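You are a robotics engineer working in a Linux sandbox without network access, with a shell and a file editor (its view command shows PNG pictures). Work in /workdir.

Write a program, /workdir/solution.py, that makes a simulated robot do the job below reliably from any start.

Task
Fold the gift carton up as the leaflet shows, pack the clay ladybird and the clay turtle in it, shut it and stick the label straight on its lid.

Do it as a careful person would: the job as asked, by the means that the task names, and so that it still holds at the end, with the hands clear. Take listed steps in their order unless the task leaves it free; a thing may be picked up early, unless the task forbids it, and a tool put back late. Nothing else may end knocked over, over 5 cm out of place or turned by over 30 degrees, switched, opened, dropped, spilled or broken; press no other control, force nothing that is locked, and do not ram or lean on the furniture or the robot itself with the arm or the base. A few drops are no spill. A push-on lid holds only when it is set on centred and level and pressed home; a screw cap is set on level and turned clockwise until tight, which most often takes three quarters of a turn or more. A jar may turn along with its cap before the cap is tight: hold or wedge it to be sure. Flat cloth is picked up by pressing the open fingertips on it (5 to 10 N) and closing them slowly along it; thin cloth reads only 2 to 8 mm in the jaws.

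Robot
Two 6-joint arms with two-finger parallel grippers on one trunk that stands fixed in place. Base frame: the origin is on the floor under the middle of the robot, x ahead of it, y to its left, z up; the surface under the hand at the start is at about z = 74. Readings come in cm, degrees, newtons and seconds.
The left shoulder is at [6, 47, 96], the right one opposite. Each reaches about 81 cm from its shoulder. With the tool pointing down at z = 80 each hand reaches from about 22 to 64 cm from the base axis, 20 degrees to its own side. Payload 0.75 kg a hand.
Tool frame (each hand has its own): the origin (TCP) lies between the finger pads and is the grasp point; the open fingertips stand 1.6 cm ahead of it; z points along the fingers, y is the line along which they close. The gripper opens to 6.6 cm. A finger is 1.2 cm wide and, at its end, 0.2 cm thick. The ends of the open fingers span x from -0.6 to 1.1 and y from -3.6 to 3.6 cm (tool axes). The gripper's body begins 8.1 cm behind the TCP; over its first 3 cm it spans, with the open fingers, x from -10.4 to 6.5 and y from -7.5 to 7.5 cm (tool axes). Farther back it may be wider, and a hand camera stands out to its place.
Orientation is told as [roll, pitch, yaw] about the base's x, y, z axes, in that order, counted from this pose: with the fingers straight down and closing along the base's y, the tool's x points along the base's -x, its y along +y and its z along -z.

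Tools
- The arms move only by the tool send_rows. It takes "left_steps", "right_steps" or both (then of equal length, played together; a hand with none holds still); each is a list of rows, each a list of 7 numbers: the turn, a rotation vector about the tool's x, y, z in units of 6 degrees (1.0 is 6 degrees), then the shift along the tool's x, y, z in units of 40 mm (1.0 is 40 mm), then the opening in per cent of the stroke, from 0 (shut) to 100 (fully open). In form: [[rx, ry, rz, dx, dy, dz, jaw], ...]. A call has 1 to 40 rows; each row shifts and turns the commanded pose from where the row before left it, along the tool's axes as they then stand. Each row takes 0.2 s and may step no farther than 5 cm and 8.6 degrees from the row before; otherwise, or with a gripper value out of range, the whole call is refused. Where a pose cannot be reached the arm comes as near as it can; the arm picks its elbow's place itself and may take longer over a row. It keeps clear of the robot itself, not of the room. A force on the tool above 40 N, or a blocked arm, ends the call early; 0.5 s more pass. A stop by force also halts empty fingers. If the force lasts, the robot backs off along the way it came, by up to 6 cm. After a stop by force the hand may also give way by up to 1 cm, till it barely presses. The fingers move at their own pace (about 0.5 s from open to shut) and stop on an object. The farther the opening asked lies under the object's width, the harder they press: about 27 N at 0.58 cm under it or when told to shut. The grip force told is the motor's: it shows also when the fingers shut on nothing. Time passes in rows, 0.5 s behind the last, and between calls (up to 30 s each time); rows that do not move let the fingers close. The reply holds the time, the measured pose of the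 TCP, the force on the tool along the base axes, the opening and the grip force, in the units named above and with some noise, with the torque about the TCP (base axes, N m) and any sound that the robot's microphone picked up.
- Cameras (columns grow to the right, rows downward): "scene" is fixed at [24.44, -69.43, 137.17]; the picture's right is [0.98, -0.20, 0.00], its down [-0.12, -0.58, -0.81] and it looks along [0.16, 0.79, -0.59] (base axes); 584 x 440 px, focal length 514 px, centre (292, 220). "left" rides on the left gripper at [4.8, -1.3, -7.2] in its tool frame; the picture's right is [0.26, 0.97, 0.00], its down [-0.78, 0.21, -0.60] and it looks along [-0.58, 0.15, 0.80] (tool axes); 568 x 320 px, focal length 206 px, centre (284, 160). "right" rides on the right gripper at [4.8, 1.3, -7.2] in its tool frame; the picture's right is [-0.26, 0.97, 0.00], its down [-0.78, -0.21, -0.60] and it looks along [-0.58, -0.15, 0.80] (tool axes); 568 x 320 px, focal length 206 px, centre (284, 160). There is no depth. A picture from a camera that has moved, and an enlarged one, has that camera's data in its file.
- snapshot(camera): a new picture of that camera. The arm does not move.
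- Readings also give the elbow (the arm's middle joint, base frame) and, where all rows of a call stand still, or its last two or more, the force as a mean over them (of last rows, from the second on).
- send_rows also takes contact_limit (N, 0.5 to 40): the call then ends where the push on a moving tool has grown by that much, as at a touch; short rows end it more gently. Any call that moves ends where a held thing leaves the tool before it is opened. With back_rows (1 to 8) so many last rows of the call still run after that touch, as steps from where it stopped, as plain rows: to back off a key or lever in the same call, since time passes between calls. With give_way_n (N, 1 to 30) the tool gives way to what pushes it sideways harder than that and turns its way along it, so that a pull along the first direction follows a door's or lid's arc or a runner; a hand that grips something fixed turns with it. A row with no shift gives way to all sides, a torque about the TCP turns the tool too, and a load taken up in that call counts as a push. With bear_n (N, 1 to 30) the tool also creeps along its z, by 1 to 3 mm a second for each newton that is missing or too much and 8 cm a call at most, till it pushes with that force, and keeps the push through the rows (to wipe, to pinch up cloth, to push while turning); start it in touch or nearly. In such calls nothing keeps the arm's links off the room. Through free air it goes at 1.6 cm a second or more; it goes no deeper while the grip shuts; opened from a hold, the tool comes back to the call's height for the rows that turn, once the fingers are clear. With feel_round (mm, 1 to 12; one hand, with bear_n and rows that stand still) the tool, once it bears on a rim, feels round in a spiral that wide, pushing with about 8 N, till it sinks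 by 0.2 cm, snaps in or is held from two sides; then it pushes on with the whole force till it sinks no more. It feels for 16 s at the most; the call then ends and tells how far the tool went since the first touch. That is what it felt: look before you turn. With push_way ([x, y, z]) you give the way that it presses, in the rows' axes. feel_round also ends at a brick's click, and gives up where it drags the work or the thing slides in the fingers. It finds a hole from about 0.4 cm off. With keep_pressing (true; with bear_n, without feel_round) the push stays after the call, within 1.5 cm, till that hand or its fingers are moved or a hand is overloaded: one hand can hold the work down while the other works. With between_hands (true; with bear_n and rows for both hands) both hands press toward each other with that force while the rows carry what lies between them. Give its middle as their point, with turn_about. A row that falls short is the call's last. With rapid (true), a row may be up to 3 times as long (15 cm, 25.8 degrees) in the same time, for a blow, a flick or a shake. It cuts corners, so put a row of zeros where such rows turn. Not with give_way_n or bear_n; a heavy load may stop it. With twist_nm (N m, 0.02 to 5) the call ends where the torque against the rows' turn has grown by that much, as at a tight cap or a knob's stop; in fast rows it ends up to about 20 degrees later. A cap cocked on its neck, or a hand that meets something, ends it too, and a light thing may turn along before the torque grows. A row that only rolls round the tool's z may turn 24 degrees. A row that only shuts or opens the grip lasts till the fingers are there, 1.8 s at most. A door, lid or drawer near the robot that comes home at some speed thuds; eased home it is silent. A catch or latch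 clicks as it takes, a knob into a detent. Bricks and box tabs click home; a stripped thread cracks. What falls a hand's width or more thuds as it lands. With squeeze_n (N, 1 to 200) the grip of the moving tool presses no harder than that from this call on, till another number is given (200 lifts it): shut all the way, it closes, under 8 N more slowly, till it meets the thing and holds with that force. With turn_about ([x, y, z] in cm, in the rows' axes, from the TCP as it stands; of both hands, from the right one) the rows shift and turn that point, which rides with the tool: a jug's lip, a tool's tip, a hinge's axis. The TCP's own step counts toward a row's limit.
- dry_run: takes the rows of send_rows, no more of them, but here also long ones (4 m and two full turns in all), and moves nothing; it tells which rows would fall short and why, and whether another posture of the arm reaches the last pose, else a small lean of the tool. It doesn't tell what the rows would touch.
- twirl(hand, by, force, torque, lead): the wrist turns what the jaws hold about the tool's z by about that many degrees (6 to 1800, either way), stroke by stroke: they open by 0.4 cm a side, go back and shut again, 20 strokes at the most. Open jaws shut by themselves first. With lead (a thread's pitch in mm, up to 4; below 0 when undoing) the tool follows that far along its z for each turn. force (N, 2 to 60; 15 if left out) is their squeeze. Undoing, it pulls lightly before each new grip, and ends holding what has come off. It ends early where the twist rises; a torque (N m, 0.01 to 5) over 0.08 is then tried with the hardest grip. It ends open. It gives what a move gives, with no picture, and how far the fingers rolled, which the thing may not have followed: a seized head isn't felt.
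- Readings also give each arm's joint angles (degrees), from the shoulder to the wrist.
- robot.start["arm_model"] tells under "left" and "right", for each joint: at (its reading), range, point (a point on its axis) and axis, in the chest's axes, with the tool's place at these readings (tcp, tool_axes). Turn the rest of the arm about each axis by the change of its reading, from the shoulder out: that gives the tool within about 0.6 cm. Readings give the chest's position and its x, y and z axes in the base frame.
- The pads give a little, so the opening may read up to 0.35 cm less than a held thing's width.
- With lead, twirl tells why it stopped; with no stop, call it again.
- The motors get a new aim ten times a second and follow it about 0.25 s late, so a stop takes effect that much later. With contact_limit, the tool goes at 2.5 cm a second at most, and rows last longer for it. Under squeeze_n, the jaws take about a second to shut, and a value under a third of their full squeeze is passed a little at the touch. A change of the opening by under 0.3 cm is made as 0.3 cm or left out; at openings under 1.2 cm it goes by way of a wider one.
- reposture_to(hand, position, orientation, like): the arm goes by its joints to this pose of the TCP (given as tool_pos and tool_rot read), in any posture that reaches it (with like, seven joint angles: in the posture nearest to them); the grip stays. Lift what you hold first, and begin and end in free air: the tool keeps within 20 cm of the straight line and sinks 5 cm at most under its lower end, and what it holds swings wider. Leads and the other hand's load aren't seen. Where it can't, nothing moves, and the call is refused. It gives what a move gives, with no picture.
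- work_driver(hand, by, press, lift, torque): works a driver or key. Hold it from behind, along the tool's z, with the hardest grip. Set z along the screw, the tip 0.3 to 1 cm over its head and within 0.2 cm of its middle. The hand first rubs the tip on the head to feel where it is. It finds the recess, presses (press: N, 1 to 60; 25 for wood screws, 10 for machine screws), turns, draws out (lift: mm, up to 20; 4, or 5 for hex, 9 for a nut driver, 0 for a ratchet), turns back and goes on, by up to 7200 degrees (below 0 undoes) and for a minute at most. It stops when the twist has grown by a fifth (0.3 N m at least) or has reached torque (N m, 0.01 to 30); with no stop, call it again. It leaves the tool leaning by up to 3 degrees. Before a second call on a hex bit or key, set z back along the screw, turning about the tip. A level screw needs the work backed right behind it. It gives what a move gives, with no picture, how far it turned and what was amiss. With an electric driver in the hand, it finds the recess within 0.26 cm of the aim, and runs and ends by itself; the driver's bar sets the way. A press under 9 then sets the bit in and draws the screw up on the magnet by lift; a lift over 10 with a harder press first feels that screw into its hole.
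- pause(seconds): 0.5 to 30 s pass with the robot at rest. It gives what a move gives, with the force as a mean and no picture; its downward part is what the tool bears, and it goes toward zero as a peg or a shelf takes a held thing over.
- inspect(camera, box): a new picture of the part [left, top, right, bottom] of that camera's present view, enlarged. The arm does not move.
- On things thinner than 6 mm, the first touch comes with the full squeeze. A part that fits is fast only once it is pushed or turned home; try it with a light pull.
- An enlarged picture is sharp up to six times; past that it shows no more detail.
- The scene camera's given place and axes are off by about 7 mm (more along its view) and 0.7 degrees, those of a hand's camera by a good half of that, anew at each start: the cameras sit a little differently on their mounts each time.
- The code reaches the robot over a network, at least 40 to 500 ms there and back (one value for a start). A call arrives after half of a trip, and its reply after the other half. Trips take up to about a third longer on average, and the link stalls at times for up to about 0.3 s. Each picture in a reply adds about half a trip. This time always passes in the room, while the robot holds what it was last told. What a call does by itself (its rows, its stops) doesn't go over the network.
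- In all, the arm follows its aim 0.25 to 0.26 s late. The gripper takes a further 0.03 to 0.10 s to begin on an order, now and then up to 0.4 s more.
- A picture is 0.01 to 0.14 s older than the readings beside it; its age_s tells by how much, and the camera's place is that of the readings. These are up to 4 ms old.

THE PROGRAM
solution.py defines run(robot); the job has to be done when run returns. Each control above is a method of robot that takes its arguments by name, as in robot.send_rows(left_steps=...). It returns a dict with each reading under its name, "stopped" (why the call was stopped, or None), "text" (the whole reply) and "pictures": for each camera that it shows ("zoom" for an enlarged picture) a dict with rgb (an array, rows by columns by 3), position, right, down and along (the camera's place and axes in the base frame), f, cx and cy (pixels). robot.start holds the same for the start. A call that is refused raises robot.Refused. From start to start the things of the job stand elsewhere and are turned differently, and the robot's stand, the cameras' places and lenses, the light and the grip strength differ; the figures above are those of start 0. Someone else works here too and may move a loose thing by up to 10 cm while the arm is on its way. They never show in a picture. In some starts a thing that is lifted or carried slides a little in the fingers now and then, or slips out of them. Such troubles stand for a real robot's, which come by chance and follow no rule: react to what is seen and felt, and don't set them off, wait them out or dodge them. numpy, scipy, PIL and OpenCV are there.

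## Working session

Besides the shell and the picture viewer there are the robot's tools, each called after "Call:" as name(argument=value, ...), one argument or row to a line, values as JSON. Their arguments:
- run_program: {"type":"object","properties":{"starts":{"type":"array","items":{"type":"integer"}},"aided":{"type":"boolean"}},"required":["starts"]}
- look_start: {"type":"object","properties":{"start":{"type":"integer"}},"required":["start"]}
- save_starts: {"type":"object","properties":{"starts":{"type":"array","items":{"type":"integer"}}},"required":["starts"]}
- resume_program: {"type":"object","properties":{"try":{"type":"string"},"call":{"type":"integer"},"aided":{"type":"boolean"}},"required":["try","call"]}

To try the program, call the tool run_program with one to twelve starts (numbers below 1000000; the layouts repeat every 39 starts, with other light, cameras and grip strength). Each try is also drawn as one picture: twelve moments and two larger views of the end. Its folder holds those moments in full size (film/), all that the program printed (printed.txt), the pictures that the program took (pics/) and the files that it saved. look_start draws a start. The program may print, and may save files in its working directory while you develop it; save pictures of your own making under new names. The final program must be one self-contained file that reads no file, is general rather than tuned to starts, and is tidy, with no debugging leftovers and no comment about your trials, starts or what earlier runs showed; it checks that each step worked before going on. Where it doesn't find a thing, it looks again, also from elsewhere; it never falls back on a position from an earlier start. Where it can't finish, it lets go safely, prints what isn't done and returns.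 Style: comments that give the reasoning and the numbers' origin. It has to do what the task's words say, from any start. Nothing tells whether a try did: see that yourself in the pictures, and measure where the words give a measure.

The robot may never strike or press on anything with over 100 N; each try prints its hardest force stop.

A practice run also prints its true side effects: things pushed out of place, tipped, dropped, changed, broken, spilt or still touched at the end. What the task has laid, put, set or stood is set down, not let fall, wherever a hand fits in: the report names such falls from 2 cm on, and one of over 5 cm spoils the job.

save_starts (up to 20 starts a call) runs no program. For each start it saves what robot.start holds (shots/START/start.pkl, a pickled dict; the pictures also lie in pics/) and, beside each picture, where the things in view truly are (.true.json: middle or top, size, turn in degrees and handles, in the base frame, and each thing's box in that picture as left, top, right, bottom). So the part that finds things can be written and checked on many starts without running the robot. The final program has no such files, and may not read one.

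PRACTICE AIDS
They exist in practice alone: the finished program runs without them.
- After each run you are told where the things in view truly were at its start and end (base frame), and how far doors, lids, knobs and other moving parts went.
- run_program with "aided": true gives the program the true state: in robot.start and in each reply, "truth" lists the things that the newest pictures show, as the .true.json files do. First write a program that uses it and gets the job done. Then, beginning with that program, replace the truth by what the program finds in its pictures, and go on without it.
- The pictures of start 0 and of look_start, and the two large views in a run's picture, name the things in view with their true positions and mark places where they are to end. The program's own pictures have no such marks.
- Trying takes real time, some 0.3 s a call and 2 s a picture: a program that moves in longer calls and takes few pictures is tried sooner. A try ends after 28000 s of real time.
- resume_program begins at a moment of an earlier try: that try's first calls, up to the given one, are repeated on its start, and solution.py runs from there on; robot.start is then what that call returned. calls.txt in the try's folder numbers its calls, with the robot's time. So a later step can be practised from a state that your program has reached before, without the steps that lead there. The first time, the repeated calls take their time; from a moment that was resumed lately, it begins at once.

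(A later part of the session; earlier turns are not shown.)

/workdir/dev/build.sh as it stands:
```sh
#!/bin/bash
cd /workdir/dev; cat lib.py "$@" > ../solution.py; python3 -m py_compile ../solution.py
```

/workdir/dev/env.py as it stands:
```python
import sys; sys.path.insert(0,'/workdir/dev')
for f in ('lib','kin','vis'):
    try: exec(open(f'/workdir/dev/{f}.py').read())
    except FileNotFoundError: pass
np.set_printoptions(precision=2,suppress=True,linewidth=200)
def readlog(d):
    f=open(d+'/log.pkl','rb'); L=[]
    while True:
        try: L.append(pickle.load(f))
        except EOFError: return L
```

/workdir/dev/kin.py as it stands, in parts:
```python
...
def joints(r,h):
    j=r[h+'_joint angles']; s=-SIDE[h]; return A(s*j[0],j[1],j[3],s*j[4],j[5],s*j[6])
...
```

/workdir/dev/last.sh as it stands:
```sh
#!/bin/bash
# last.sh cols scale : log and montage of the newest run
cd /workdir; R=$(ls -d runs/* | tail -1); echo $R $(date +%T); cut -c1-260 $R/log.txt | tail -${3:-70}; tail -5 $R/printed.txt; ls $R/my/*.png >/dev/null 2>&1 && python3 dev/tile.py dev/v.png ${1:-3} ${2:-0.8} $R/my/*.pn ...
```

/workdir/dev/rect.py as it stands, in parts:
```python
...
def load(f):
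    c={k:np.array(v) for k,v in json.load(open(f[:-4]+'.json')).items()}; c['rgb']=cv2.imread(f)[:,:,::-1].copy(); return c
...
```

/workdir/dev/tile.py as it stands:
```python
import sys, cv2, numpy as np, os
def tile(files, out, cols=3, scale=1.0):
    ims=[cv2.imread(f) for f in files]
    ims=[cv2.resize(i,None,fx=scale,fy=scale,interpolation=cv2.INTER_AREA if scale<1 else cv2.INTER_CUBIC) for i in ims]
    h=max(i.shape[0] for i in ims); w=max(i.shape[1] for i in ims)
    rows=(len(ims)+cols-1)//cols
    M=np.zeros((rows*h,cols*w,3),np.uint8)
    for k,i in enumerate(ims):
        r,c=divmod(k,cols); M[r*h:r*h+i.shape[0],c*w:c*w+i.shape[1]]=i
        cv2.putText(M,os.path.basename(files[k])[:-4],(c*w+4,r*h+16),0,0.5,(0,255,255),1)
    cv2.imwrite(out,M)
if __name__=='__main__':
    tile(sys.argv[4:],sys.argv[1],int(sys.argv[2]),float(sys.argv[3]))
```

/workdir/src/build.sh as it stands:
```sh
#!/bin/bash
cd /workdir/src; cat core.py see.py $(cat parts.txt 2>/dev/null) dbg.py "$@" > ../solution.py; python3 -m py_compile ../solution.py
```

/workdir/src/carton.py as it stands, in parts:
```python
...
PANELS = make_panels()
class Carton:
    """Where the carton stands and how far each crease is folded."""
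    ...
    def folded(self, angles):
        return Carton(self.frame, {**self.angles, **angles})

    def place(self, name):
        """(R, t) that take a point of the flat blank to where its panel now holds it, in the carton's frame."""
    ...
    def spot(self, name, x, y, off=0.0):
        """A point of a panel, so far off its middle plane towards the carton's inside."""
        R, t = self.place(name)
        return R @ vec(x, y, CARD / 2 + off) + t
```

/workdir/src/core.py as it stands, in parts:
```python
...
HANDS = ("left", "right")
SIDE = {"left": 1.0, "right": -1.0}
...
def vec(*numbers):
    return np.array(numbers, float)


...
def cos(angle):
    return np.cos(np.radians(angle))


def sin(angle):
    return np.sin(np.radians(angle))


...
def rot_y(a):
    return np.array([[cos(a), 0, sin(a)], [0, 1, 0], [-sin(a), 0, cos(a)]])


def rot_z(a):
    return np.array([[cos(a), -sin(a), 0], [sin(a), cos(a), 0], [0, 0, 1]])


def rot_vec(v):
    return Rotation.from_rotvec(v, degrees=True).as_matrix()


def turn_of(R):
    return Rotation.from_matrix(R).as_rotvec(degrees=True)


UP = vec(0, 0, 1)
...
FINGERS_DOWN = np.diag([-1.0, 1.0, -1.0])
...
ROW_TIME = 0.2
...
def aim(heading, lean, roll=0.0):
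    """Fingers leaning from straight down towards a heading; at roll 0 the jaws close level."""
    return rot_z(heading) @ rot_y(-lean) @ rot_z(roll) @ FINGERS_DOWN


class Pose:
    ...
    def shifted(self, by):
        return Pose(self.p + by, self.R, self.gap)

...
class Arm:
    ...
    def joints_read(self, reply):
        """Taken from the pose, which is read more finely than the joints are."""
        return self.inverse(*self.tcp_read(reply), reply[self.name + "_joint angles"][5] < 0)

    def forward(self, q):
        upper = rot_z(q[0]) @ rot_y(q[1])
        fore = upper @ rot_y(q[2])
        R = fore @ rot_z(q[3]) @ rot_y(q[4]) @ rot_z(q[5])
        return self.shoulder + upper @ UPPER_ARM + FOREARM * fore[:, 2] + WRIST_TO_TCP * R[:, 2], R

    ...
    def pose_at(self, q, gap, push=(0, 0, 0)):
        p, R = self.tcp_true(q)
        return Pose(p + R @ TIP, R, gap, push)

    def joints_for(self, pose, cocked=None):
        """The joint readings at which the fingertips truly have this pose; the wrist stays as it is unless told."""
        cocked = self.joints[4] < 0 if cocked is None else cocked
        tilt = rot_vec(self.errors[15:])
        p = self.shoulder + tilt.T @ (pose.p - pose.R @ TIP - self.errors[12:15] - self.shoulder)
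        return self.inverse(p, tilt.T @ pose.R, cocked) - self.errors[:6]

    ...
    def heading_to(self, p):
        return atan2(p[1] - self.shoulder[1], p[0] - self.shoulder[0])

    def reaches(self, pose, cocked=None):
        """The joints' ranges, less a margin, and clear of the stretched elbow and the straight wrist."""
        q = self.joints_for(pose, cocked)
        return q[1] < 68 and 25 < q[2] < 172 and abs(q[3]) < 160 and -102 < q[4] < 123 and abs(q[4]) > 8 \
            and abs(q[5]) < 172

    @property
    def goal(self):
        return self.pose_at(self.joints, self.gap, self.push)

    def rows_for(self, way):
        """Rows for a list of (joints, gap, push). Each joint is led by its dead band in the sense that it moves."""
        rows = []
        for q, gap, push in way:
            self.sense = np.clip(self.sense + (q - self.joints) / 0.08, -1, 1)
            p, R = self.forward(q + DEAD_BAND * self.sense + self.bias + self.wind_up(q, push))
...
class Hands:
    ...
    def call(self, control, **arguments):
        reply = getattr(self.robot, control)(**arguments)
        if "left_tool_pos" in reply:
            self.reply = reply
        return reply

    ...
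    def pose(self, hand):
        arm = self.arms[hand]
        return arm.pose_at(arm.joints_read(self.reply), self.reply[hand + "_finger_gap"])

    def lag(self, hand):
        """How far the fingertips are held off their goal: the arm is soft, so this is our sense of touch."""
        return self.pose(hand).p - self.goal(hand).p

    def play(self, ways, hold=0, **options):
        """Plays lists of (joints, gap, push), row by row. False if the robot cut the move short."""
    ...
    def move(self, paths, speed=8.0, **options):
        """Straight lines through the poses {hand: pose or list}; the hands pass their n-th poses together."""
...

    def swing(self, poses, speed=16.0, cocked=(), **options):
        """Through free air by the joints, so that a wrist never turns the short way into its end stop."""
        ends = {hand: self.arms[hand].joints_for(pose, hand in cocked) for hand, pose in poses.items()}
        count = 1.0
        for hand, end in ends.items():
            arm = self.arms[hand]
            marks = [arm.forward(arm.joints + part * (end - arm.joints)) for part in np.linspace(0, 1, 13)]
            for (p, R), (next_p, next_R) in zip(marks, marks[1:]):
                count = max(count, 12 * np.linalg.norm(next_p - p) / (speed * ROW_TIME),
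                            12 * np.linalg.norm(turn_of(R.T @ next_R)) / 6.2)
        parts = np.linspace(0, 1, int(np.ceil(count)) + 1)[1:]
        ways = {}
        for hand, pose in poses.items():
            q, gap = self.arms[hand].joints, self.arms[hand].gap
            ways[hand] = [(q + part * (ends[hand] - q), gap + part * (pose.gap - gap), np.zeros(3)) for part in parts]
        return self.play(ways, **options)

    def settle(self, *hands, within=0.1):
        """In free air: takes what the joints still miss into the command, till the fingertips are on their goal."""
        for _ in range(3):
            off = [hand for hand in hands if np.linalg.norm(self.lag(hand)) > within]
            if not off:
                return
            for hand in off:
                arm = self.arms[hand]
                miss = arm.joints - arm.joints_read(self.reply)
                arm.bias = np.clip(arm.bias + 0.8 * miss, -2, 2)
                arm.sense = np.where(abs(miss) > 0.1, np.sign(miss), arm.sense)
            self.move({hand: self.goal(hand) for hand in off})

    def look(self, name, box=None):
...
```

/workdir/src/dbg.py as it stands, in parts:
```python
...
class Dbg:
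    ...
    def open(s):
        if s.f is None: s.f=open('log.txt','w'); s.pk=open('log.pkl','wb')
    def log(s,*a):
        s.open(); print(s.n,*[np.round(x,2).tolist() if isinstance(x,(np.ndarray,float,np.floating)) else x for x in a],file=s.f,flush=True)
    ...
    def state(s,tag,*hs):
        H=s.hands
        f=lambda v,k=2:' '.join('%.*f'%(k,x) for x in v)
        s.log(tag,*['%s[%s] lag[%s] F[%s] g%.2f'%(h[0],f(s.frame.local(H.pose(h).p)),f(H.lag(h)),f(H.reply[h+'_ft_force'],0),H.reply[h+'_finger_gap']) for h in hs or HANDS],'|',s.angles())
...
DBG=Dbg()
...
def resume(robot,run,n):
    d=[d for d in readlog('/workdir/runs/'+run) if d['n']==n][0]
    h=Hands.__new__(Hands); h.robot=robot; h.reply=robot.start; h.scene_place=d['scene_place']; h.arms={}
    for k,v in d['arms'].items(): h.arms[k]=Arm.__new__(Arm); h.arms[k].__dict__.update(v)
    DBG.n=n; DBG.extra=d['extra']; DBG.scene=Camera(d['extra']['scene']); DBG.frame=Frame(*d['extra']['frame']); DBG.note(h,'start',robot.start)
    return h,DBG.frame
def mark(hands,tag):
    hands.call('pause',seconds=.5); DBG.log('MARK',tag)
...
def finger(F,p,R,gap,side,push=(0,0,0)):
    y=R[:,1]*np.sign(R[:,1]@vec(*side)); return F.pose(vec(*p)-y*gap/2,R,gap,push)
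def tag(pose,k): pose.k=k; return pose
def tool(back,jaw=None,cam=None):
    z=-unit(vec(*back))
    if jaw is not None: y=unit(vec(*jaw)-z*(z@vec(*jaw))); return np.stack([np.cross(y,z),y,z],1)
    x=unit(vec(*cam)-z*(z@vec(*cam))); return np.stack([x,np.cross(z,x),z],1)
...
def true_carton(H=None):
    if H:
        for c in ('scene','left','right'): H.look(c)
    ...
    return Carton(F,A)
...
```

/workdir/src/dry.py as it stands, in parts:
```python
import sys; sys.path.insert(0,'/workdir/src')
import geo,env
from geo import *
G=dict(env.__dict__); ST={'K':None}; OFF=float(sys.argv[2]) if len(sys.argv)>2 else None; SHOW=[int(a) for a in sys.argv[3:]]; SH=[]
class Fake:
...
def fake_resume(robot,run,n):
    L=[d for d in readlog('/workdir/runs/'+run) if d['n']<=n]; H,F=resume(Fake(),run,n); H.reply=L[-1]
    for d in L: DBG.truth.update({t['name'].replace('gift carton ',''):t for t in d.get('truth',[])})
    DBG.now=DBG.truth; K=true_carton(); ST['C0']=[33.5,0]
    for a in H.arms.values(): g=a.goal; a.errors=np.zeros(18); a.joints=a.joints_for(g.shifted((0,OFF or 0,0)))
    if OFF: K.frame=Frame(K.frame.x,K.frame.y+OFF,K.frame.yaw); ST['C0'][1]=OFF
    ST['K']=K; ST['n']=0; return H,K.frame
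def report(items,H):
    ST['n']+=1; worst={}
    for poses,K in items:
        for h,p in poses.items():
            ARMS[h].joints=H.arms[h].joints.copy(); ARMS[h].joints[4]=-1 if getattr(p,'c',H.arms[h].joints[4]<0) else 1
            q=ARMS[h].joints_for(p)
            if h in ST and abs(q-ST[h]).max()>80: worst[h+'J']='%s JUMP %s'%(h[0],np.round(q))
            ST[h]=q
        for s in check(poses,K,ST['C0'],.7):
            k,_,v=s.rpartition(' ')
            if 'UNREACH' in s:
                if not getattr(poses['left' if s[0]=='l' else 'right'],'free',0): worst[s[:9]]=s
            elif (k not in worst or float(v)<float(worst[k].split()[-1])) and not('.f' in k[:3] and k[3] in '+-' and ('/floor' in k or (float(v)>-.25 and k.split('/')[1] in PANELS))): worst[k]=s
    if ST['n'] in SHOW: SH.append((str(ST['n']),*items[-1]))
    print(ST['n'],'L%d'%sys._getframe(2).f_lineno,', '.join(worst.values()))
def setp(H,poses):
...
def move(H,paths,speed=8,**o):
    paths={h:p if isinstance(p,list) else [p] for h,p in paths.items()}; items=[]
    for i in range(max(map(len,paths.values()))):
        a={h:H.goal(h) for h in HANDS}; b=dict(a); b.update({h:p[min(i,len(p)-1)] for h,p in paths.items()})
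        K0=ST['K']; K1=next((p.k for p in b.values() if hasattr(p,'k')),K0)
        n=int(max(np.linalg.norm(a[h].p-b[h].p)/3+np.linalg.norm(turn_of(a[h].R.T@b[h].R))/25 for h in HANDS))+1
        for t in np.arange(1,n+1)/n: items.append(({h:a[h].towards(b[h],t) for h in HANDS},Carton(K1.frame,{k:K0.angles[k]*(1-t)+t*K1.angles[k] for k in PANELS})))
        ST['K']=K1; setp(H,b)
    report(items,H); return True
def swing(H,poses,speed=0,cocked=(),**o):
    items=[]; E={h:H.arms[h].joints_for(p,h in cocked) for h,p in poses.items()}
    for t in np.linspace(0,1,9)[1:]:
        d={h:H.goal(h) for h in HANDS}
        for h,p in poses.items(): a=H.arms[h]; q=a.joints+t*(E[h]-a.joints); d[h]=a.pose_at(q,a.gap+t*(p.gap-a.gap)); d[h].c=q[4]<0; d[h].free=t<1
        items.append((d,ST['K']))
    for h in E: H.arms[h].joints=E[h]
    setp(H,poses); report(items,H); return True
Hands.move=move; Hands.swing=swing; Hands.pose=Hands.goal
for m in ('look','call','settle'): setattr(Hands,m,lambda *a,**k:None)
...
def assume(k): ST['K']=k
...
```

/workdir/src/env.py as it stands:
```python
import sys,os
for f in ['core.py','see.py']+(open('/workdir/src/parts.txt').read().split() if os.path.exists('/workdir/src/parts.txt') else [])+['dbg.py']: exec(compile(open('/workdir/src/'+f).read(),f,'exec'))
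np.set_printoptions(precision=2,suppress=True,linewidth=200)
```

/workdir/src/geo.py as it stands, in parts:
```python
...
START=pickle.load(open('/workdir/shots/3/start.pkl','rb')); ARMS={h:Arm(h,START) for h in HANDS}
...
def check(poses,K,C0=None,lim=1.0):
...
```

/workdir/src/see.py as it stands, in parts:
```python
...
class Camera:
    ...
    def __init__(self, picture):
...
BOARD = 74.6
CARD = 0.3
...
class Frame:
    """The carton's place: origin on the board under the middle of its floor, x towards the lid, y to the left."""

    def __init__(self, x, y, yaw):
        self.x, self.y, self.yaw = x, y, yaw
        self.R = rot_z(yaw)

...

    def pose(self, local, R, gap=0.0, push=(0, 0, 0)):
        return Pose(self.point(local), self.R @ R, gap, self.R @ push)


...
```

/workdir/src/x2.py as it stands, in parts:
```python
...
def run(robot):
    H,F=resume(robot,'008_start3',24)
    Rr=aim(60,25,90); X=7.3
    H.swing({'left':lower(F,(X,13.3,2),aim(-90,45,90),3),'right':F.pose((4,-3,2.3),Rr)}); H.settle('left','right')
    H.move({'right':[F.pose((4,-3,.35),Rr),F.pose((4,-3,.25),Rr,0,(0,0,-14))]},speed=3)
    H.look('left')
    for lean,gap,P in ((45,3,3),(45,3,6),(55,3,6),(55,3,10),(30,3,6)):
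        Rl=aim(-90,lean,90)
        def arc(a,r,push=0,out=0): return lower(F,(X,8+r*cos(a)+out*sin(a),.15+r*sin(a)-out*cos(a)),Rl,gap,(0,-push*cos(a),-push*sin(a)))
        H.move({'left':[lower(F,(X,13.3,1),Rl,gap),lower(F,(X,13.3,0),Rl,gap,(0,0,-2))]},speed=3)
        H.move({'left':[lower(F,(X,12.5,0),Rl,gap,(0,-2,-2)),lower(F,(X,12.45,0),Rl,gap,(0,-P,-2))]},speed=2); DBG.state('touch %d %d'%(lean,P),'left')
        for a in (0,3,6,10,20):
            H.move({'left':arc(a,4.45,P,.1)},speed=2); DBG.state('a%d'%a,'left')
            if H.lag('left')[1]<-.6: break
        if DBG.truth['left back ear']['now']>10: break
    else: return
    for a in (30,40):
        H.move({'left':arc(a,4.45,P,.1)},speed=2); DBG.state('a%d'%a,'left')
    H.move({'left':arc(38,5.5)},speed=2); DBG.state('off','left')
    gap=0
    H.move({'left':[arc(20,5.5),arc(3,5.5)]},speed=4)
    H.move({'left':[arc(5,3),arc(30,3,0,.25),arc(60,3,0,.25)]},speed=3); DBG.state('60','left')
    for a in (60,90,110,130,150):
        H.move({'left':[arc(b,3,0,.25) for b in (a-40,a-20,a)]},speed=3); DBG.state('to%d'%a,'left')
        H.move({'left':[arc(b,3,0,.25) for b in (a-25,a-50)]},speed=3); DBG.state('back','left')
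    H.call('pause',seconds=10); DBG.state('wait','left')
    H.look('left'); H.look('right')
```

```bash
cd /workdir; dev/last.sh 4 0.6
```

```text
runs/023_start3 09:54:49
60 out r[7.45 -13.83 26.84] lag[-0.06 -0.29 -0.17] F[2 -0 -6] g6.59 | bw=34 lid=-1 rbe=21 C0.0,0.0,0.1 y0 t0
61 !! ["right hand out of reach, approached as far as the arm can: row 18 (row 18: the arm can't take that pose from this posture; short by 0.5 cm and 3.0 degrees)"]
61 [23.1, 11.4, 0.0, 113.5, 38.9, 0.5, 118.8] [23.21, 12.02, 112.89, 38.43, 0.75, 119.3]
62 !! ["right hand out of reach, approached as far as the arm can: row 1 (row 1: the arm can't take that pose from this posture; short by 1.8 cm and 5.0 degrees)"]
66 !! ['stopped in row 16 (right hand): the force on the tool passed its limit at 41 N (the readings are from after the stop); the commanded pose is now the measured one']
66 in r[14.35 -15.51 12.59] lag[-0.79 0.43 0.38] F[8 4 -9] g6.59 | bw=34 lid=-1 rbe=21 C0.0,0.0,0.1 y0 t0
69 gripped r[6.74 -6.61 4.07] lag[-0.11 -0.61 0.54] F[-7 -5 5] g0.00 | bw=34 lid=-1 rbe=21 C0.1,0.0,0.1 y0 t0
71 !! ["left hand out of reach, approached as far as the arm can: row 7 (row 7: the arm can't take that pose from this posture; short by 0.8 cm and 3.0 degrees)"]
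72 MARK gripped
73 w80 r[5.24 -6.44 4.33] lag[-0.34 -0.44 0.34] F[9 4 -8] g0.00 | bw=33 rbe=17 C0.1,0.0,0.1 y0 t0
74 w100 r[3.94 -6.40 4.50] lag[-0.28 -0.40 0.51] F[7 3 -9] g0.00 | bw=33 rbe=17 C0.1,0.0,0.1 y0 t0
75 w120 r[2.75 -6.15 4.42] lag[-0.20 -0.15 0.90] F[2 1 4] g0.00 | bw=33 rbe=17 C0.1,0.0,0.1 y0 t0
80 lifted r[13.07 -6.68 9.42] lag[-0.23 -0.68 0.29] F[-12 -4 3] g0.00 | bw=33 rbe=17 C0.0,0.0,0.1 y0 t0
90 both l[-2.25 5.95 9.96] lag[0.05 -0.05 -0.19] F[-2 2 4] g0.00 r[13.11 -6.67 9.38] lag[-0.20 -0.67 0.24] F[-5 -2 3] g0.00 | bw=33 rbe=17 C0.0,0.0,0.1 y0 t0
91 MARK both
92 !! ["left hand out of reach, approached as far as the arm can: row 7 (row 7: the arm would meet the robot's body; short by 0.5 cm and 1.0 degrees)"]
92 (90, 10, 0) l[-2.51 6.02 7.81] lag[0.04 0.27 -0.77] F[-2 6 12] g0.00 r[10.42 -6.57 10.29] lag[-0.58 -0.11 0.17] F[11 5 -7] g0.00 | bw=33 rbe=17 C0.0,0.0,0.1 y0 t0
93 !! ["left hand out of reach, approached as far as the arm can: row 1 (row 1: the arm would meet the robot's body; short by 0.8 cm and 1.0 degrees)"]
93 (150, 10, 0) l[-2.50 6.01 7.82] lag[0.04 0.27 -0.77] F[-3 6 12] g0.00 r[10.07 -6.27 10.63] lag[-0.60 -0.09 0.18] F[9 5 -7] g0.00 | bw=33 rbe=17 C0.0,0.0,0.1 y0 t0
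98 !! ["left hand out of reach, approached as far as the arm can: row 1 (row 1: the arm would meet the robot's body; short by 0.5 cm and 1.0 degrees)"]
98 (82, 10, 0) l[-2.37 5.97 7.85] lag[0.05 0.27 -0.77] F[-1 3 8] g0.00 r[9.77 -6.10 10.81] lag[-0.62 -0.05 0.21] F[10 5 -7] g0.00 | bw=33 rbe=17 C0.1,0.0,0.1 y0 t0
99 (82, 80, 0) l[0.16 6.51 8.62] lag[-0.26 0.51 -1.37] F[-6 4 4] g0.00 r[10.92 -6.18 10.78] lag[-0.52 -0.18 0.77] F[-8 -4 3] g0.00 | bw=33 rbe=17 C0.1,0.0,0.1 y0 t0
100 (82, 150, 0) l[4.29 6.35 6.88] lag[-0.18 0.35 -1.22] F[-7 4 4] g0.00 r[10.94 -6.17 10.80] lag[-0.50 -0.17 0.78] F[-6 -2 3] g0.00 | bw=33 rbe=17 C0.1,0.0,0.1 y0 t0
105 (88, 88, 0) l[0.65 6.43 8.58] lag[-0.31 0.43 -1.47] F[7 -5 -8] g0.00 r[10.47 -6.12 10.54] lag[-0.56 -0.12 0.49] F[10 5 -6] g0.00 | bw=33 rbe=17 C0.1,0.0,0.1 y0 t0
106 (88, 88, 0) l[0.67 6.45 2.88] lag[-0.29 0.45 -1.16] F[-4 3 6] g0.00 r[10.56 -5.94 5.09] lag[-0.47 0.06 1.04] F[-8 -5 4] g0.00 | bw=33 rbe=17 C0.1,0.0,0.1 y0 t0
110 free l[0.40 13.55 6.68] lag[-0.29 0.29 -1.12] F[5 -4 -8] g5.00 r[9.90 -13.12 8.42] lag[-0.62 -0.06 0.62] F[8 4 -8] g5.00 | rbe=17 C0.0,0.0,0.1 y-0 t0
```

```bash
cd /workdir/src; python3 - <<'E'
from env import *
S=pickle.load(open('/workdir/shots/3/start.pkl','rb')); print(S['arm_model']['right']['range'], S['arm_model']['right']['at'])
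for d in readlog('/workdir/runs/023_start3'):
    if d['kind']=='send_rows' and d['n'] in (60,61,62,63,66,69,70,71,80,90,92,99,100): print(d['n'],d['left_joint angles'],d['right_joint angles'])
E
```

```text
[[-175.0, 175.0], [-104.0, 70.0], [0.0, 0.0], [2.0, 178.0], [-175.0, 175.0], [-105.0, 126.0], [-175.0, 175.0]] [52.17, 17.08, 0.0, 73.48, -0.01, 90.43, 51.83]
60 [58.5, 37.8, 0.0, 99.4, -14.3, 15.9, -62.5] [25.7, 2.8, 0.0, 124.4, 106.9, 45.3, 148.1]
61 [58.6, 37.8, 0.0, 99.5, -15.7, 15.8, -61.1] [23.1, 11.4, 0.0, 113.5, 38.9, 0.5, 118.8]
62 [58.6, 37.8, 0.0, 99.5, -15.7, 15.8, -61.1] [23.1, 11.4, 0.0, 113.4, 39.0, 0.5, 118.8]
63 [58.6, 37.8, 0.0, 99.5, -15.7, 15.8, -61.0] [23.1, 12.5, 0.0, 112.7, 39.9, 0.7, 117.7]
66 [58.7, 37.7, 0.0, 99.6, -15.8, 15.7, -60.8] [21.7, 34.1, 0.0, 121.3, -42.7, -63.9, 124.3]
69 [58.6, 37.7, 0.0, 99.6, -15.9, 15.6, -60.8] [28.8, 48.2, 0.0, 92.8, -95.2, -62.7, 82.8]
70 [58.6, 30.5, 0.0, 99.6, -13.0, 15.7, -65.0] [28.8, 48.2, 0.0, 92.7, -95.2, -62.7, 82.8]
71 [47.8, 13.6, 0.0, 115.0, -36.0, 0.5, -17.4] [28.9, 48.3, 0.0, 92.7, -95.2, -62.7, 82.8]
80 [47.7, 13.1, 0.0, 115.4, -35.4, 0.1, -17.7] [24.6, 52.1, 0.0, 72.2, -105.0, -73.1, 109.3]
90 [53.7, 33.4, 0.0, 137.6, -4.5, -72.6, -72.2] [24.6, 52.3, 0.0, 71.9, -105.0, -73.3, 109.3]
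92 [54.7, 40.7, 0.0, 136.0, -2.4, -81.0, -76.0] [29.6, 36.2, 0.0, 98.0, -92.2, -50.2, 61.4]
99 [38.9, 25.3, 0.0, 125.1, -60.1, -41.9, 18.8] [28.8, 38.3, 0.0, 93.1, -96.8, -54.6, 71.4]
100 [26.5, 49.2, 0.0, 91.7, -94.1, -75.8, 104.8] [28.8, 38.3, 0.0, 93.0, -96.8, -54.6, 71.4]
```

```bash
cd /workdir/src; python3 - <<'E'
s=open('core.py').read()
a=s.index("    def swing(self"); b=s.index("    def settle(self")
s=s[:a]+'''    def turn_joints(self, ends, gaps, speed=20.0, **options):
        count = 1.0
        for hand, end in ends.items():
            arm = self.arms[hand]
            marks = [arm.forward(arm.joints + part * (end - arm.joints)) for part in np.linspace(0, 1, 13)]
            for (p, R), (next_p, next_R) in zip(marks, marks[1:]):
                count = max(count, 12 * np.linalg.norm(next_p - p) / (speed * ROW_TIME),
                            12 * np.linalg.norm(turn_of(R.T @ next_R)) / 6.2)
        parts = np.linspace(0, 1, int(np.ceil(count)) + 1)[1:]
        ways = {}
        for hand, end in ends.items():
            q, gap = self.arms[hand].joints, self.arms[hand].gap
            ways[hand] = [(q + part * (end - q), gap + part * (gaps[hand] - gap), np.zeros(3)) for part in parts]
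        return self.play(ways, **options)

    def swing(self, poses, speed=20.0, cocked=(), **options):
        """Through free air by the joints, so that a wrist never turns the short way into its end stop."""
        ends = {hand: self.arms[hand].joints_for(pose, hand in cocked) for hand, pose in poses.items()}
        gaps = {hand: pose.gap for hand, pose in poses.items()}
        # Rows cannot take a wrist through its straight posture; that is done high up, by a short reposture.
        flips = {hand: self.arms[hand].parked(end) for hand, end in ends.items()
                 if end[4] * self.arms[hand].joints[4] < 0}
        if flips and not self.turn_joints(flips, gaps, speed):
            return False
        for hand, q in flips.items():
            self.reposture(hand, q * vec(1, 1, 1, 1, -1, 1))
        return self.turn_joints(ends, gaps, speed, **options)

    def reposture(self, hand, q):
        arm = self.arms[hand]
        p, R = arm.forward(q)
        self.call("reposture_to", hand=hand, position=p.tolist(), like=np.insert(q, 2, 0).tolist(),
                  orientation=Rotation.from_matrix(R @ FINGERS_DOWN).as_euler("xyz", degrees=True).tolist())
        arm.command, arm.joints, arm.sense, arm.bias = (p, R), q, np.zeros(6), np.zeros(6)

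'''+s[b:]
s=s.replace('''    @property
    def goal(self):''','''    def parked(self, end):
        """Joints with the arm drawn up and the wrist nearly straight, its rolls half way to those of the end."""
        rolls = (self.joints + end) / 2
        return vec(-35 * SIDE[self.name], -10, 125, rolls[3], 14 * np.sign(self.joints[4]), rolls[5])

    @property
    def goal(self):''')
open('core.py','w').write(s)
s=open('dry.py').read()
a=s.index("def swing(H"); b=s.index("Hands.move=move")
s=s[:a]+'''def turn_joints(H,E,gaps,speed=0,**o):
    items=[]
    for t in np.linspace(0,1,9)[1:]:
        d={h:H.goal(h) for h in HANDS}
        for h in E: a=H.arms[h]; q=a.joints+t*(E[h]-a.joints); d[h]=a.pose_at(q,a.gap+t*(gaps[h]-a.gap)); d[h].c=q[4]<0; d[h].free=t<1
        items.append((d,ST['K']))
    for h in E: a=H.arms[h]; a.joints=E[h]; a.gap=gaps[h]; a.push=np.zeros(3)
    report(items,H); return True
'''+s[b:].replace("Hands.swing=swing","Hands.turn_joints=turn_joints")
s=s.replace("'L%d'%sys._getframe(2).f_lineno","'L'+'<'.join(str(f.lineno) for f in traceback.extract_stack()[::-1] if f.filename==sys.argv[1])").replace("import geo,env","import geo,env,traceback")
open('dry.py','w').write(s)
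E
python3 - <<'E'
import sys; sys.path.insert(0,'/workdir/src')
from geo import *
a=ARMS['left']; print(a.joints_read(START),START['left_joint angles']); q=a.parked(a.joints); print(q,a.forward(q)[0]); print(START['arm_model']['left']['axis'])
a=ARMS['right']; print(a.joints_read(START),START['right_joint angles'])
E
```

```text
[-40.03   4.98  83.56   0.08  92.31 -39.83] [40.0, 5.0, 0.0, 83.5, 0.0, 92.4, 39.8]
[-35.   -10.   125.     0.08  14.   -39.83] [ 41.53  22.13 101.33]
[[0.0, 0.0, -1.0], [0.6431, 0.7658, 0.0], [0.0, 0.0, 0.0], [0.6431, 0.7658, 0.0], [-0.7655, 0.6428, -0.0265], [0.6431, 0.7658, 0.0004], [0.0116, -0.0102, 0.9999]]
[52.17 17.13 73.4  -0.02 90.47 51.87] [52.2, 17.1, 0.0, 73.5, 0.0, 90.4, 51.8]
```

```bash
cd /workdir/src; python3 - <<'E'
s=open('core.py').read()
s=s.replace("vec(-35 * SIDE[self.name], -10, 125,","vec(-30 * SIDE[self.name], -10, 115,")
s=s.replace('''        self.call("reposture_to", hand=hand, position=p.tolist(), like=np.insert(q, 2, 0).tolist(),''','''        mirror = -SIDE[hand]  # the left arm reads its waist and rolls the other way round
        like = [mirror * q[0], q[1], 0.0, q[2], mirror * q[3], q[4], mirror * q[5]]
        self.call("reposture_to", hand=hand, position=p.tolist(), like=[float(angle) for angle in like],''')
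open('core.py','w').write(s)
E
cat > x7.py <<'E'
def grip(K,hand,wall,gap=0,out=0,psi=28,tilt=0,lift=(0,0,0),push=(0,0,0),yaw=0):
    s=SIDE[hand]; d=PANELS[wall].out; Rw,_=K.place(wall); u=Rw@d
    b=cos(psi)*vec(0,s,0)+sin(psi)*u; p=K.spot(wall,d[0]*8.8,s*6.0)+out*b
    T=rot_z(yaw)@rot_y(tilt); piv=vec(4.9,0,.15)
    return tag(K.frame.pose(T@(p-piv)+piv+lift,T@tool(b,cam=-u),gap,push),K)
def run(robot):
    H,F=resume(robot,'020_start3',55); K=true_carton(H); F=K.frame
    H.call('pause',seconds=5)
    g=H.goal('right'); k=K.folded({'back':38})
    H.move({'right':[tag(g.shifted((1.5,0,-1.5)),k),g.shifted((-.5,-6,1.5)),g.shifted((-1,-8,6)),g.shifted((-1,-8,12))]},speed=5); DBG.state('out','right')
    k2=K.folded({'back':60})
    a=grip(k2,'right','back',6.6,9)
    H.swing({'right':a.shifted((0,0,5))},cocked=['right']); DBG.log(H.reply['right_joint angles'],H.arms['right'].joints)
    H.move({'right':tag(a,k)}); DBG.state('pre','right'); H.settle('right'); DBG.log(H.arms['right'].bias); H.look('right'); H.move({'right':tag(grip(k2,'right','back',6.6),k)},speed=5); DBG.state('in','right'); H.look('right')
    H.move({'right':grip(k2,'right','back')},speed=2,hold=2); DBG.state('gripped','right')
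    if H.reply['right_finger_gap']<.02: return
    H.move({'left':H.goal('left').shifted((0,0,3))}); H.swing({'left':F.pose((0,20,18),aim(-60,50,0),6.6)},cocked=['left']); mark(H,'gripped')
    for a in (80,100,120):
        H.move({'right':grip(K.folded({'back':a}),'right','back')},speed=3); DBG.state('w%d'%a,'right')
    H.call('pause',seconds=8); true_carton(H); DBG.frame=F
    K=K.folded({'back':70}); L=vec(5,0,6); Y=-10; o=dict(lift=L,yaw=Y,psi=24)
    H.move({'right':[grip(K.folded({'back':95}),'right','back'),grip(K,'right','back'),grip(K,'right','back',lift=(0,0,3)),grip(K,'right','back',lift=L,tilt=10,yaw=Y)]},speed=4); DBG.state('lifted','right')
    H.swing({'left':grip(K,'left','front',6.6,8,tilt=7,**o).shifted((2,0,5))},cocked=['left']); H.move({'left':grip(K,'left','front',6.6,8,tilt=7,**o)}); H.settle('left'); H.look('left')
    H.move({'left':grip(K,'left','front',6.6,0,tilt=7,**o)},speed=5); H.look('left'); H.look('scene')
    H.move({'left':grip(K,'left','front',0,0,tilt=7,**o)},speed=2,hold=2); DBG.state('both'); mark(H,'both')
    now=[70,0,7]
    def to(*new,lift=L):
        S=np.linspace(now,new,7)[1:]; now[:]=new
        H.move({h:[grip(K.folded({'back':b,'front':f}),h,w,lift=lift,tilt=t,yaw=Y,psi=psi) for b,f,t in S] for h,w,psi in (('left','front',24),('right','back',28))},speed=4); DBG.state(str(new))
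    to(90,10,0); to(150,10,0); H.call('pause',seconds=10); true_carton(H); DBG.frame=F
    to(82,10,0); to(82,80,0); to(82,150,0); H.call('pause',seconds=10); true_carton(H); DBG.frame=F
    to(88,88,0); to(88,88,0,lift=(5,0,0)); K=K.folded({'back':88,'front':88})
    H.move({h:[grip(K,h,w,5,x,lift=(5,0,0),yaw=Y,psi=psi) for x in (0,8)] for h,w,psi in (('left','front',24),('right','back',28))},speed=4); true_carton(H); DBG.state('free')
E
python3 dry.py x7.py 0 | cut -c1-150; ./build.sh x7.py
```

```text
1 L10 r.rail/right inner 0.5
2 L13 
3 L13 
4 L14 r.cam/feeder 0.5
5 L14 r.f-/right wing -0.6, r.rail/right wing 0.6
6 L15 r.f+/right back ear -0.8, r.rail/right wing 0.6
7 L17 r.f+/right back ear -0.8, r.rail/right wing 0.6
8 L17 r.f+/right back ear -0.8, r.rail/right wing 0.6
9 L17 r.f+/right back ear -0.8, r.rail/right wing 0.6
10 L19 r.f+/right back ear -0.8, r.rail/right wing 0.6
11 L19 r.f+/right back ear -0.8, r.rail/right wing 0.6
12 L19 r.f+/right back ear -0.8, r.rail/right wing 0.6
13 L22 r.f+/right back ear -0.8, r.rail/right wing 0.6, r.f-/back -0.6, r.f-/lid -0.5, r.f-/right back ear -0.5, r.f-/right wing -1.0, r.f+/right wing
14 L23 r.f+/right wing -1.0
15 L23 r.f+/right wing -1.0, l.d405/stand -1.0
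16 L24 l.d405/stand -1.2, r.f+/right wing -1.0, l.rail/left inner 0.3, l.rail/board 0.6
17 L25 l.rail/board 0.6, l.rail/left inner 0.3, l.d405/stand -1.1, r.f+/right wing -1.0
18 L29<30 l.rail/board -0.2, l.rail/left inner -0.4, l.d405/stand -1.2, r.f+/right wing -1.1
19 L29<30 l.rail/board -0.2, l.rail/left inner -0.4, l.d405/stand -1.2, r.rail/right wing -1.1, l.f+/left wing -0.9, l.f-/left wing -0.7
20 L29<31 l.f+/left wing -1.0, l.f-/left wing -0.5, l.rail/board -0.2, l.rail/left inner -0.4, l.d405/stand -1.2, r.rail/right wing -1.0, r.f+/right w
21 L29<31 r.f+/right wing -0.7
22 L29<31 r.f+/right wing -0.7, l.f+/left wing -1.3, l.f-/left wing -1.3
23 L29<32 l.f+/left wing -1.3, l.f-/left wing -1.2, r.f+/right wing -0.6
24 L29<32 r.rail/right wing 0.1
25 L33 l.f+/left back ear -0.9, l.f+/left wing -0.4, r.f+/back -0.6, r.f+/lid -0.3, r.f+/right back ear -0.5, r.f+/right wing -0.9, r.rail/right wing 
```

Call:
resume_program(
  try="020_start3",
  call=55,
  aided=true,
)

```text
start 3: the program ran to its end; ended at 149 s after 16 calls; force stops 0; side effects: gift is still touched; picture: runs/024_start3/film.png
truly, at the start (base frame, cm): gift carton middle [33.5, 0.1, 74.7], turned -90.0 degrees; clay ladybird middle [50.1, 21.9, 75.5], turned -81.0 degrees; gift carton inside top [33.9, 0.1, 74.9], turned -90.0 degrees; clay turtle middle [49.0, 34.8, 75.5], turned -90.0 degrees; label middle [43.9, -32.0, 82.1], turned -90.0 degrees; gift carton right outer wall middle [33.4, -11.2, 74.7], turned to 0.0 degrees (shut 90.0, open 0.0); gift carton right wall top middle [33.4, -14.5, 74.7], turned to -0.0 degrees (shut 90.0, open 0.0); gift carton right inner wall middle [33.4, -17.7, 74.7], turned to -0.0 degrees (shut 90.0, open 0.0);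 gift carton right front ear middle [25.7, -10.0, 74.7], turned to -0.0 degrees (shut 90.0, open 0.0); gift carton right back ear middle [41.1, -10.1, 74.7], turned to 0.0 degrees (shut 90.0, open 0.0); gift carton front wall middle [25.7, 0.1, 74.7], turned to 0.0 degrees (shut 90.0, open 0.0); gift carton back wall middle [41.4, 0.0, 74.7], turned to -0.0 degrees (shut 90.0, open 0.0); blue craft board middle [41.0, 0.0, 74.3], turned -90.0 degrees; gift carton left inner wall middle [33.6, 17.8, 74.7], turned to -0.0 degrees (shut 90.0, open 0.0); gift carton right lid wing middle [49.0, -9.3, 74.7], turned to 0.0 degrees (shut 90.0, open 0.0); gift carton left wall top middle [33.5, 14.6, 74.7], turned to -0.0 degrees (shut 90.0, open 0.0)
truly, at the end (base frame, cm): gift carton middle [33.3, 0.3, 74.7], turned -90.0 degrees; clay ladybird middle [50.1, 21.9, 75.5], turned -81.0 degrees; gift carton inside top [33.7, 0.3, 74.9], turned -90.0 degrees; clay turtle middle [49.0, 34.8, 75.5], turned -90.0 degrees; label middle [43.9, -32.0, 82.1], turned -90.0 degrees; gift carton right back ear middle [40.5, -9.7, 76.5], turned to 18.9 degrees (shut 90.0, open 0.0); gift carton back wall middle [40.9, 0.3, 76.0], turned to 24.3 degrees (shut 90.0, open 0.0); gift carton right lid wing middle [47.9, -9.0, 79.0], turned to -1.3 degrees (shut 90.0, open 0.0); blue craft board middle [41.0, 0.1, 74.3], turned -90.0 degrees; gift carton front wall middle [25.5, 0.3, 74.7], turned to 0.0 degrees (shut 90.0, open 0.0); gift carton lid middle [47.9, 0.3, 79.1], turned to -0.5 degrees (shut 90.0, open 0.0); gift carton left outer wall middle [33.3, 11.6, 74.8], turned to 0.1 degrees (shut 90.0, open 0.0); gift carton right outer wall middle [33.3, -11.0, 74.8], turned to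 0.0 degrees (shut 90.0, open 0.0); gift carton left back ear middle [40.8, 10.5, 75.9], turned to 0.0 degrees (shut 90.0, open 0.0); gift carton right wall top middle [33.3, -14.2, 74.8], turned to -0.0 degrees (shut 90.0, open 0.0); gift carton left front ear middle [25.6, 10.5, 74.7], turned to 0.0 degrees (shut 90.0, open 0.0)
truly, parts that move: gift carton right outer wall turns from 90 (shut) to 0 (open) degrees: 0 at the start, 0 to 0 on the way, 0 at the end; gift carton right wall top turns from 90 (shut) to 0 (open) degrees: -0 at the start, -0 to -0 on the way, -0 at the end; gift carton right inner wall turns from 90 (shut) to 0 (open) degrees: -0 at the start, -0 to -0 on the way, -0 at the end; gift carton right front ear turns from 90 (shut) to 0 (open) degrees: -0 at the start, -0 to -0 on the way, 0 at the end; gift carton right back ear turns from 90 (shut) to 0 (open) degrees: 0 at the start, 0 to 37.3 on the way, 18.9 at the end; gift carton front wall turns from 90 (shut) to 0 (open) degrees: 0 at the start, 0 to 0 on the way, 0 at the end; gift carton back wall turns from 90 (shut) to 0 (open) degrees: -0 at the start, -0 to 68.2 on the way, 24.3 at the end; gift carton left inner wall turns from 90 (shut) to 0 (open) degrees: -0 at the start, -0 to -0 on the way, -0 at the end
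```

```bash
cd /workdir; dev/last.sh 4 0.6
```

```text
runs/024_start3 10:04:16
60 out r[7.49 -14.72 18.97] lag[-0.02 -0.18 -0.04] F[1 -1 -7] g6.59 | bw=34 rbe=20 C0.0,0.0,0.1 y0 t0
63 [18.6, 36.8, 0.0, 98.8, -103.3, -70.9, 87.3] [18.7, 36.08, 98.16, -103.27, -71.16, 87.53]
64 pre r[8.52 -14.24 6.34] lag[-0.44 -0.30 -0.84] F[-8 -3 5] g6.59 | bw=34 rbe=20 C0.0,0.0,0.1 y0 t0
67 [0.07, -1.26, -0.27, 0.47, -0.01, -0.07]
69 in r[6.83 -5.79 3.90] lag[-0.02 0.21 0.37] F[-8 -5 5] g6.59 | bw=16 lid=-1 rbe=20 rlw=-3 C0.0,0.0,0.1 y0 t0
71 gripped r[7.04 -5.71 3.81] lag[0.19 0.29 0.29] F[-6 -3 5] g0.00 | bw=24 rbe=19 rlw=-1 C0.0,0.0,0.1 y0 t0
```

View /workdir/runs/024_start3/film.png

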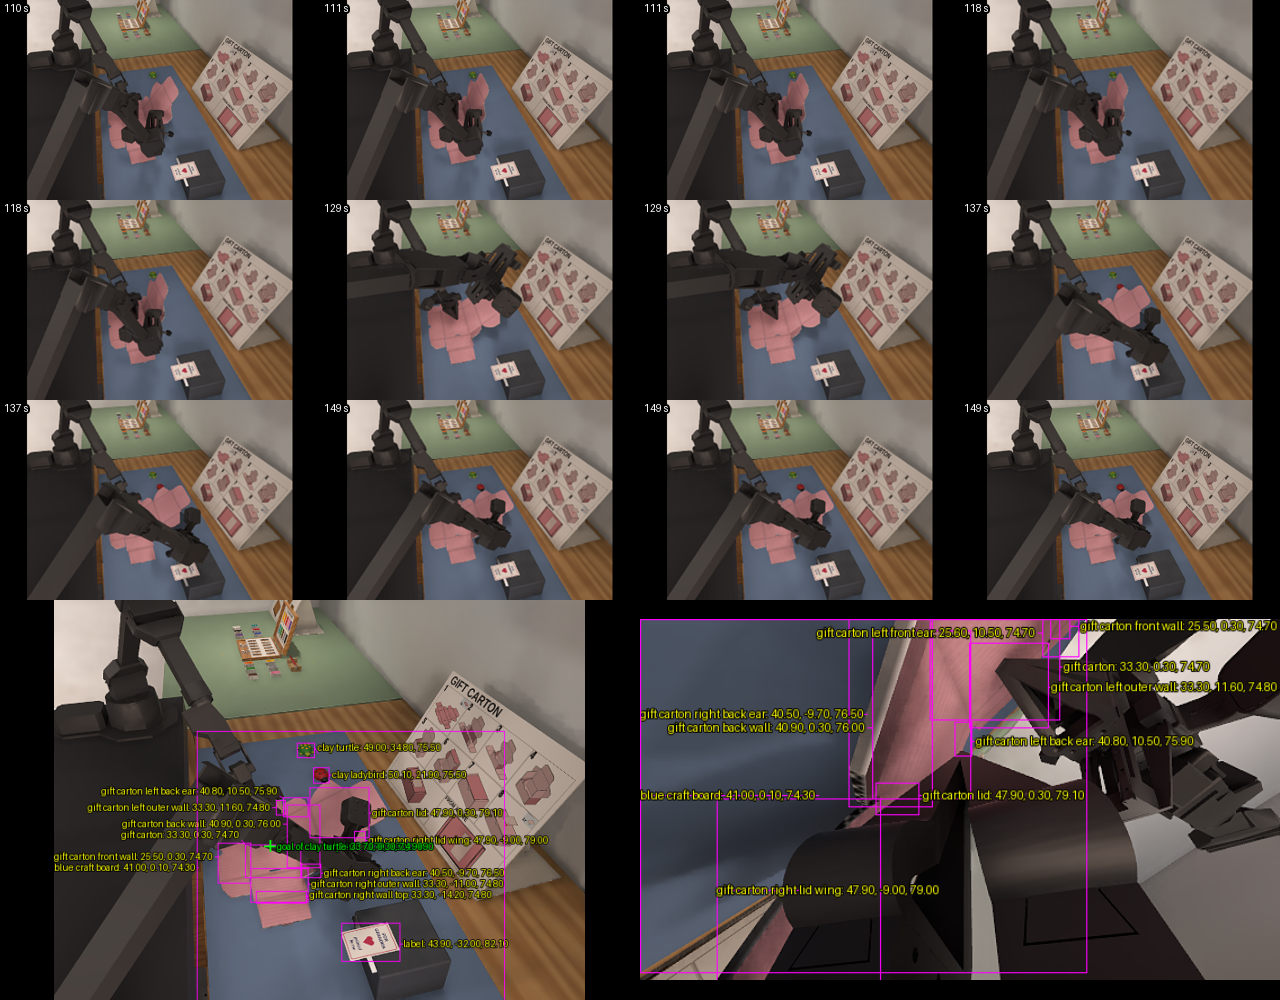

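```bash
cd /workdir/src; python3 - <<'E'
s=open('see.py').read()
a=s.index("    def __init__(self, x, y, yaw):"); b=s.index("    def pose(self, local")
s=s[:a]+'''    def __init__(self, x, y, yaw, tilt=0.0, lift=0.0):
        """In a hand, the carton may be lifted, and tilted about its back crease so that its front rises."""
        self.x, self.y, self.yaw, self.tilt, self.lift = x, y, yaw, tilt, lift
        self.R = rot_z(yaw) @ rot_y(tilt)
        self.origin = vec(x, y, BOARD + lift) + (rot_z(yaw) - self.R) @ vec(4.9, 0, CARD / 2)

    @property
    def numbers(self):
        return vec(self.x, self.y, self.yaw, self.tilt, self.lift)

    def point(self, local):
        return np.asarray(local, float) @ self.R.T + self.origin

    def local(self, point):
        return (point - self.origin) @ self.R

'''+s[b:]
open('see.py','w').write(s)
s=open('dry.py').read()
s=s.replace("Carton(K1.frame,{","Carton(Frame(*(K0.frame.numbers*(1-t)+t*K1.frame.numbers)),{")
s=s.replace("OFF=float(sys.argv[2]) if len(sys.argv)>2 else None","OX,OFF=map(float,sys.argv[2].split(','))")
s=s.replace("g.shifted((0,OFF or 0,0))","g.shifted((OX,OFF,0) if g.p[2]<95 else (0,0,0))")
s=s.replace("if OFF: K.frame=Frame(K.frame.x,K.frame.y+OFF,K.frame.yaw); ST['C0'][1]=OFF","K.frame=Frame(K.frame.x+OX,K.frame.y+OFF,K.frame.yaw); ST['C0']=[33.5+OX,OFF]")
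s=s.replace("    print(ST['n'],","    if worst: print(ST['n'],")
s=s.replace("        for s in check(","        if os.environ.get('Q') and (poses,K)==items[-1]: worst['q']=' '.join(str(np.round(ST[h]).astype(int).tolist()) for h in poses)\n        for s in check(")
open('dry.py','w').write(s)
E
cat > x8.py <<'E'
def grip(K,hand,wall,gap=0,out=0,psi=36,cam=1,push=(0,0,0),r=4.3):
    s=SIDE[hand]; d=PANELS[wall].out; u=K.place(wall)[0]@d
    b=cos(psi)*vec(0,s,0)+sin(psi)*u
    return tag(K.frame.pose(K.spot(wall,d[0]*(4.9+r),s*6.5)+out*b,tool(b,cam=cam*u),gap,push),K)
def run(robot):
    H,F=resume(robot,'008_start3',24); K=Carton(F)
    hp=(1.5,1); A=H.arms['left']; P=F.point((*hp,0)); far=np.linalg.norm((P-A.shoulder)[:2])
    Rh=aim(A.heading_to(P),np.interp(far,(40,62),(8,28)),-90)
    R=aim(72,60,90); G=6.6; dn=(0,0,-1)
    def edge(a,push,out=0,down=0,t=0,X=7.8):
        k=K.folded({'right back ear':a}); return finger(F,k.spot('right back ear',X,-12.6-out,0.03),R,G,dn,(0,push*cos(a)+t*sin(a),-push*sin(a)-down+t*cos(a)))
    H.swing({'right':edge(0,0,1).shifted(8*UP),'left':F.pose((*hp,5),Rh)},cocked=['right'])
    H.move({'right':edge(0,0,1).shifted(1.5*UP),'left':F.pose((*hp,1.5),Rh)}); DBG.state('pre'); H.settle(*HANDS); DBG.log(H.arms['right'].bias)
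    H.move({'left':[F.pose((*hp,.4),Rh),F.pose((*hp,.4),Rh,0,(0,0,-24))]},speed=3)
    H.look('right'); H.look('scene'); DBG.state('held')
    push=7
    H.move({'right':[edge(0,0,.6,0),edge(0,0,0,1),edge(0,push,0,2)],'left':[H.goal('left')]*2+[F.pose((*hp,.4),Rh,0,(0,-3,-24))]},speed=2); DBG.state('touch')
    for a in (20,40):
        H.move({'right':[edge(a-10,push,t=min(a-10,20)*.1),edge(a,push,t=2)]},speed=2); DBG.state('a%d'%a,'right')
        if H.lag('right')[1]>1.: return
    H.move({'right':[edge(35,2),edge(30,0,.8)],'left':F.pose((*hp,.4),Rh,0,(0,0,-24))},speed=3)
    K=K.folded({'right back ear':20}); assume(K)
    H.move({'right':[edge(10,0,.8),edge(0,0,.6,1),edge(0,1,-1,0,X=8.5)]},speed=3); DBG.state('under','right')
    Rg=F.R.T@grip(K.folded({'back':72}),'right','back').R; R0=aim(72,62,90)
    def root(a,Y=-7.3,t=0,push=0,X=9.8):
        k=K.folded({'back':a}); part=np.interp(a,(15,72),(0,1))
        return tag(finger(F,k.spot('back',X,Y,0.05-a*.003),R0@rot_vec(part*turn_of(R0.T@Rg)),G,(sin(a),0,-cos(a)),(-t*sin(a),push,t*cos(a))),k)
    H.move({'right':[root(0,-8.9,X=9.5),root(0,push=8)],'left':[H.goal('left'),F.pose((*hp,.4),Rh,0,(0,-4,-24))]},speed=3); DBG.state('wedged','right')
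    for AA in ((5,10,15,20),(30,40),(50,60),(72,)):
        H.move({'right':[root(a,np.interp(a,(20,72),(-7.3,-6.5)),min(a,20)*.2,8*max(0,1-a/20),np.interp(a,(20,72),(9.8,9.2))) for a in AA],'left':F.pose((*hp,.4),Rh,0,(0,0,-24))},speed=3); DBG.state('w%d'%AA[-1],'right')
    K=K.folded({'back':72,'right back ear':0})
    H.move({'right':grip(K,'right','back')},speed=2,hold=2); DBG.state('gripped','right'); H.look('right')
    H.move({'left':H.goal('left').shifted((0,0,8))}); H.swing({'left':F.pose((0,20,22),aim(-60,50,0),6.6)},cocked=['left']); mark(H,'gripped')
    for a in (90,105,118):
        H.move({'right':grip(K.folded({'back':a}),'right','back')},speed=3); DBG.state('w%d'%a,'right')
    H.call('pause',seconds=8); true_carton(H); DBG.frame=F
    X=max(F.x,38)
    def st(back,front,tilt,lift,part=1): return Carton(Frame(F.x+part*(X-F.x),F.y,F.yaw,tilt,lift),{'back':back,'front':front})
    H.move({'right':[grip(k,'right','back') for k in (st(95,0,0,0,0),st(70,0,0,0,0),st(70,0,0,2,0),st(70,0,0,3),st(70,0,25,3))]},speed=4); DBG.state('lifted','right')
    K=st(70,0,22,3); o=dict(cam=-1,psi=38,r=4.5)
    H.swing({'left':grip(K,'left','front',6.6,8,**o)},cocked=['left']); H.settle('left'); H.look('left')
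    H.move({'left':grip(K,'left','front',6.6,0,**o)},speed=5); H.look('left'); H.look('scene')
    H.move({'left':grip(K,'left','front',0,0,**o)},speed=2,hold=2); DBG.state('both'); mark(H,'both')
    now=[70,0,22,3]
    def to(*new):
        S=np.linspace(now,new,7)[1:]; now[:]=new
        H.move({'left':[grip(st(*s),'left','front',**o) for s in S],'right':[grip(st(*s),'right','back') for s in S]},speed=4); DBG.state(str(new))
    to(110,10,40,1); to(150,10,55,1); H.call('pause',seconds=10); true_carton(H); DBG.frame=F
    to(82,15,20,3); to(82,80,15,3); to(82,150,0,4); H.call('pause',seconds=10); true_carton(H); DBG.frame=F
    to(88,88,0,2); to(88,88,0,0); K=st(*now)
    H.move({'left':[grip(K,'left','front',5,x,**o) for x in (0,8)]},speed=4); true_carton(H); DBG.state('free'); mark(H,'walls')
E
Q=1 python3 dry.py x8.py 0,0 | cut -c1-230
```

```text
Traceback (most recent call last):
  File "/workdir/src/dry.py", line 55, in <module>
    exec(compile(open('/workdir/src/'+sys.argv[1]).read(),sys.argv[1],'exec'),G); G['run'](None)
                                                                                  ~~~~~~~~^^^^^^
  File "x8.py", line 6, in run
    H,F=resume(robot,'008_start3',24); K=Carton(F)
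        ~~~~~~^^^^^^^^^^^^^^^^^^^^^^^
  File "/workdir/src/dry.py", line 11, in fake_resume
    for a in H.arms.values(): g=a.goal; a.errors=np.zeros(18); a.joints=a.joints_for(g.shifted((OX,OFF,0) if g.p[2]<95 else (0,0,0)))
                                ^^^^^^
  File "core.py", line 209, in goal
    return self.pose_at(self.joints, self.gap, self.push)
                                               ^^^^^^^^^
AttributeError: 'Arm' object has no attribute 'push'
```

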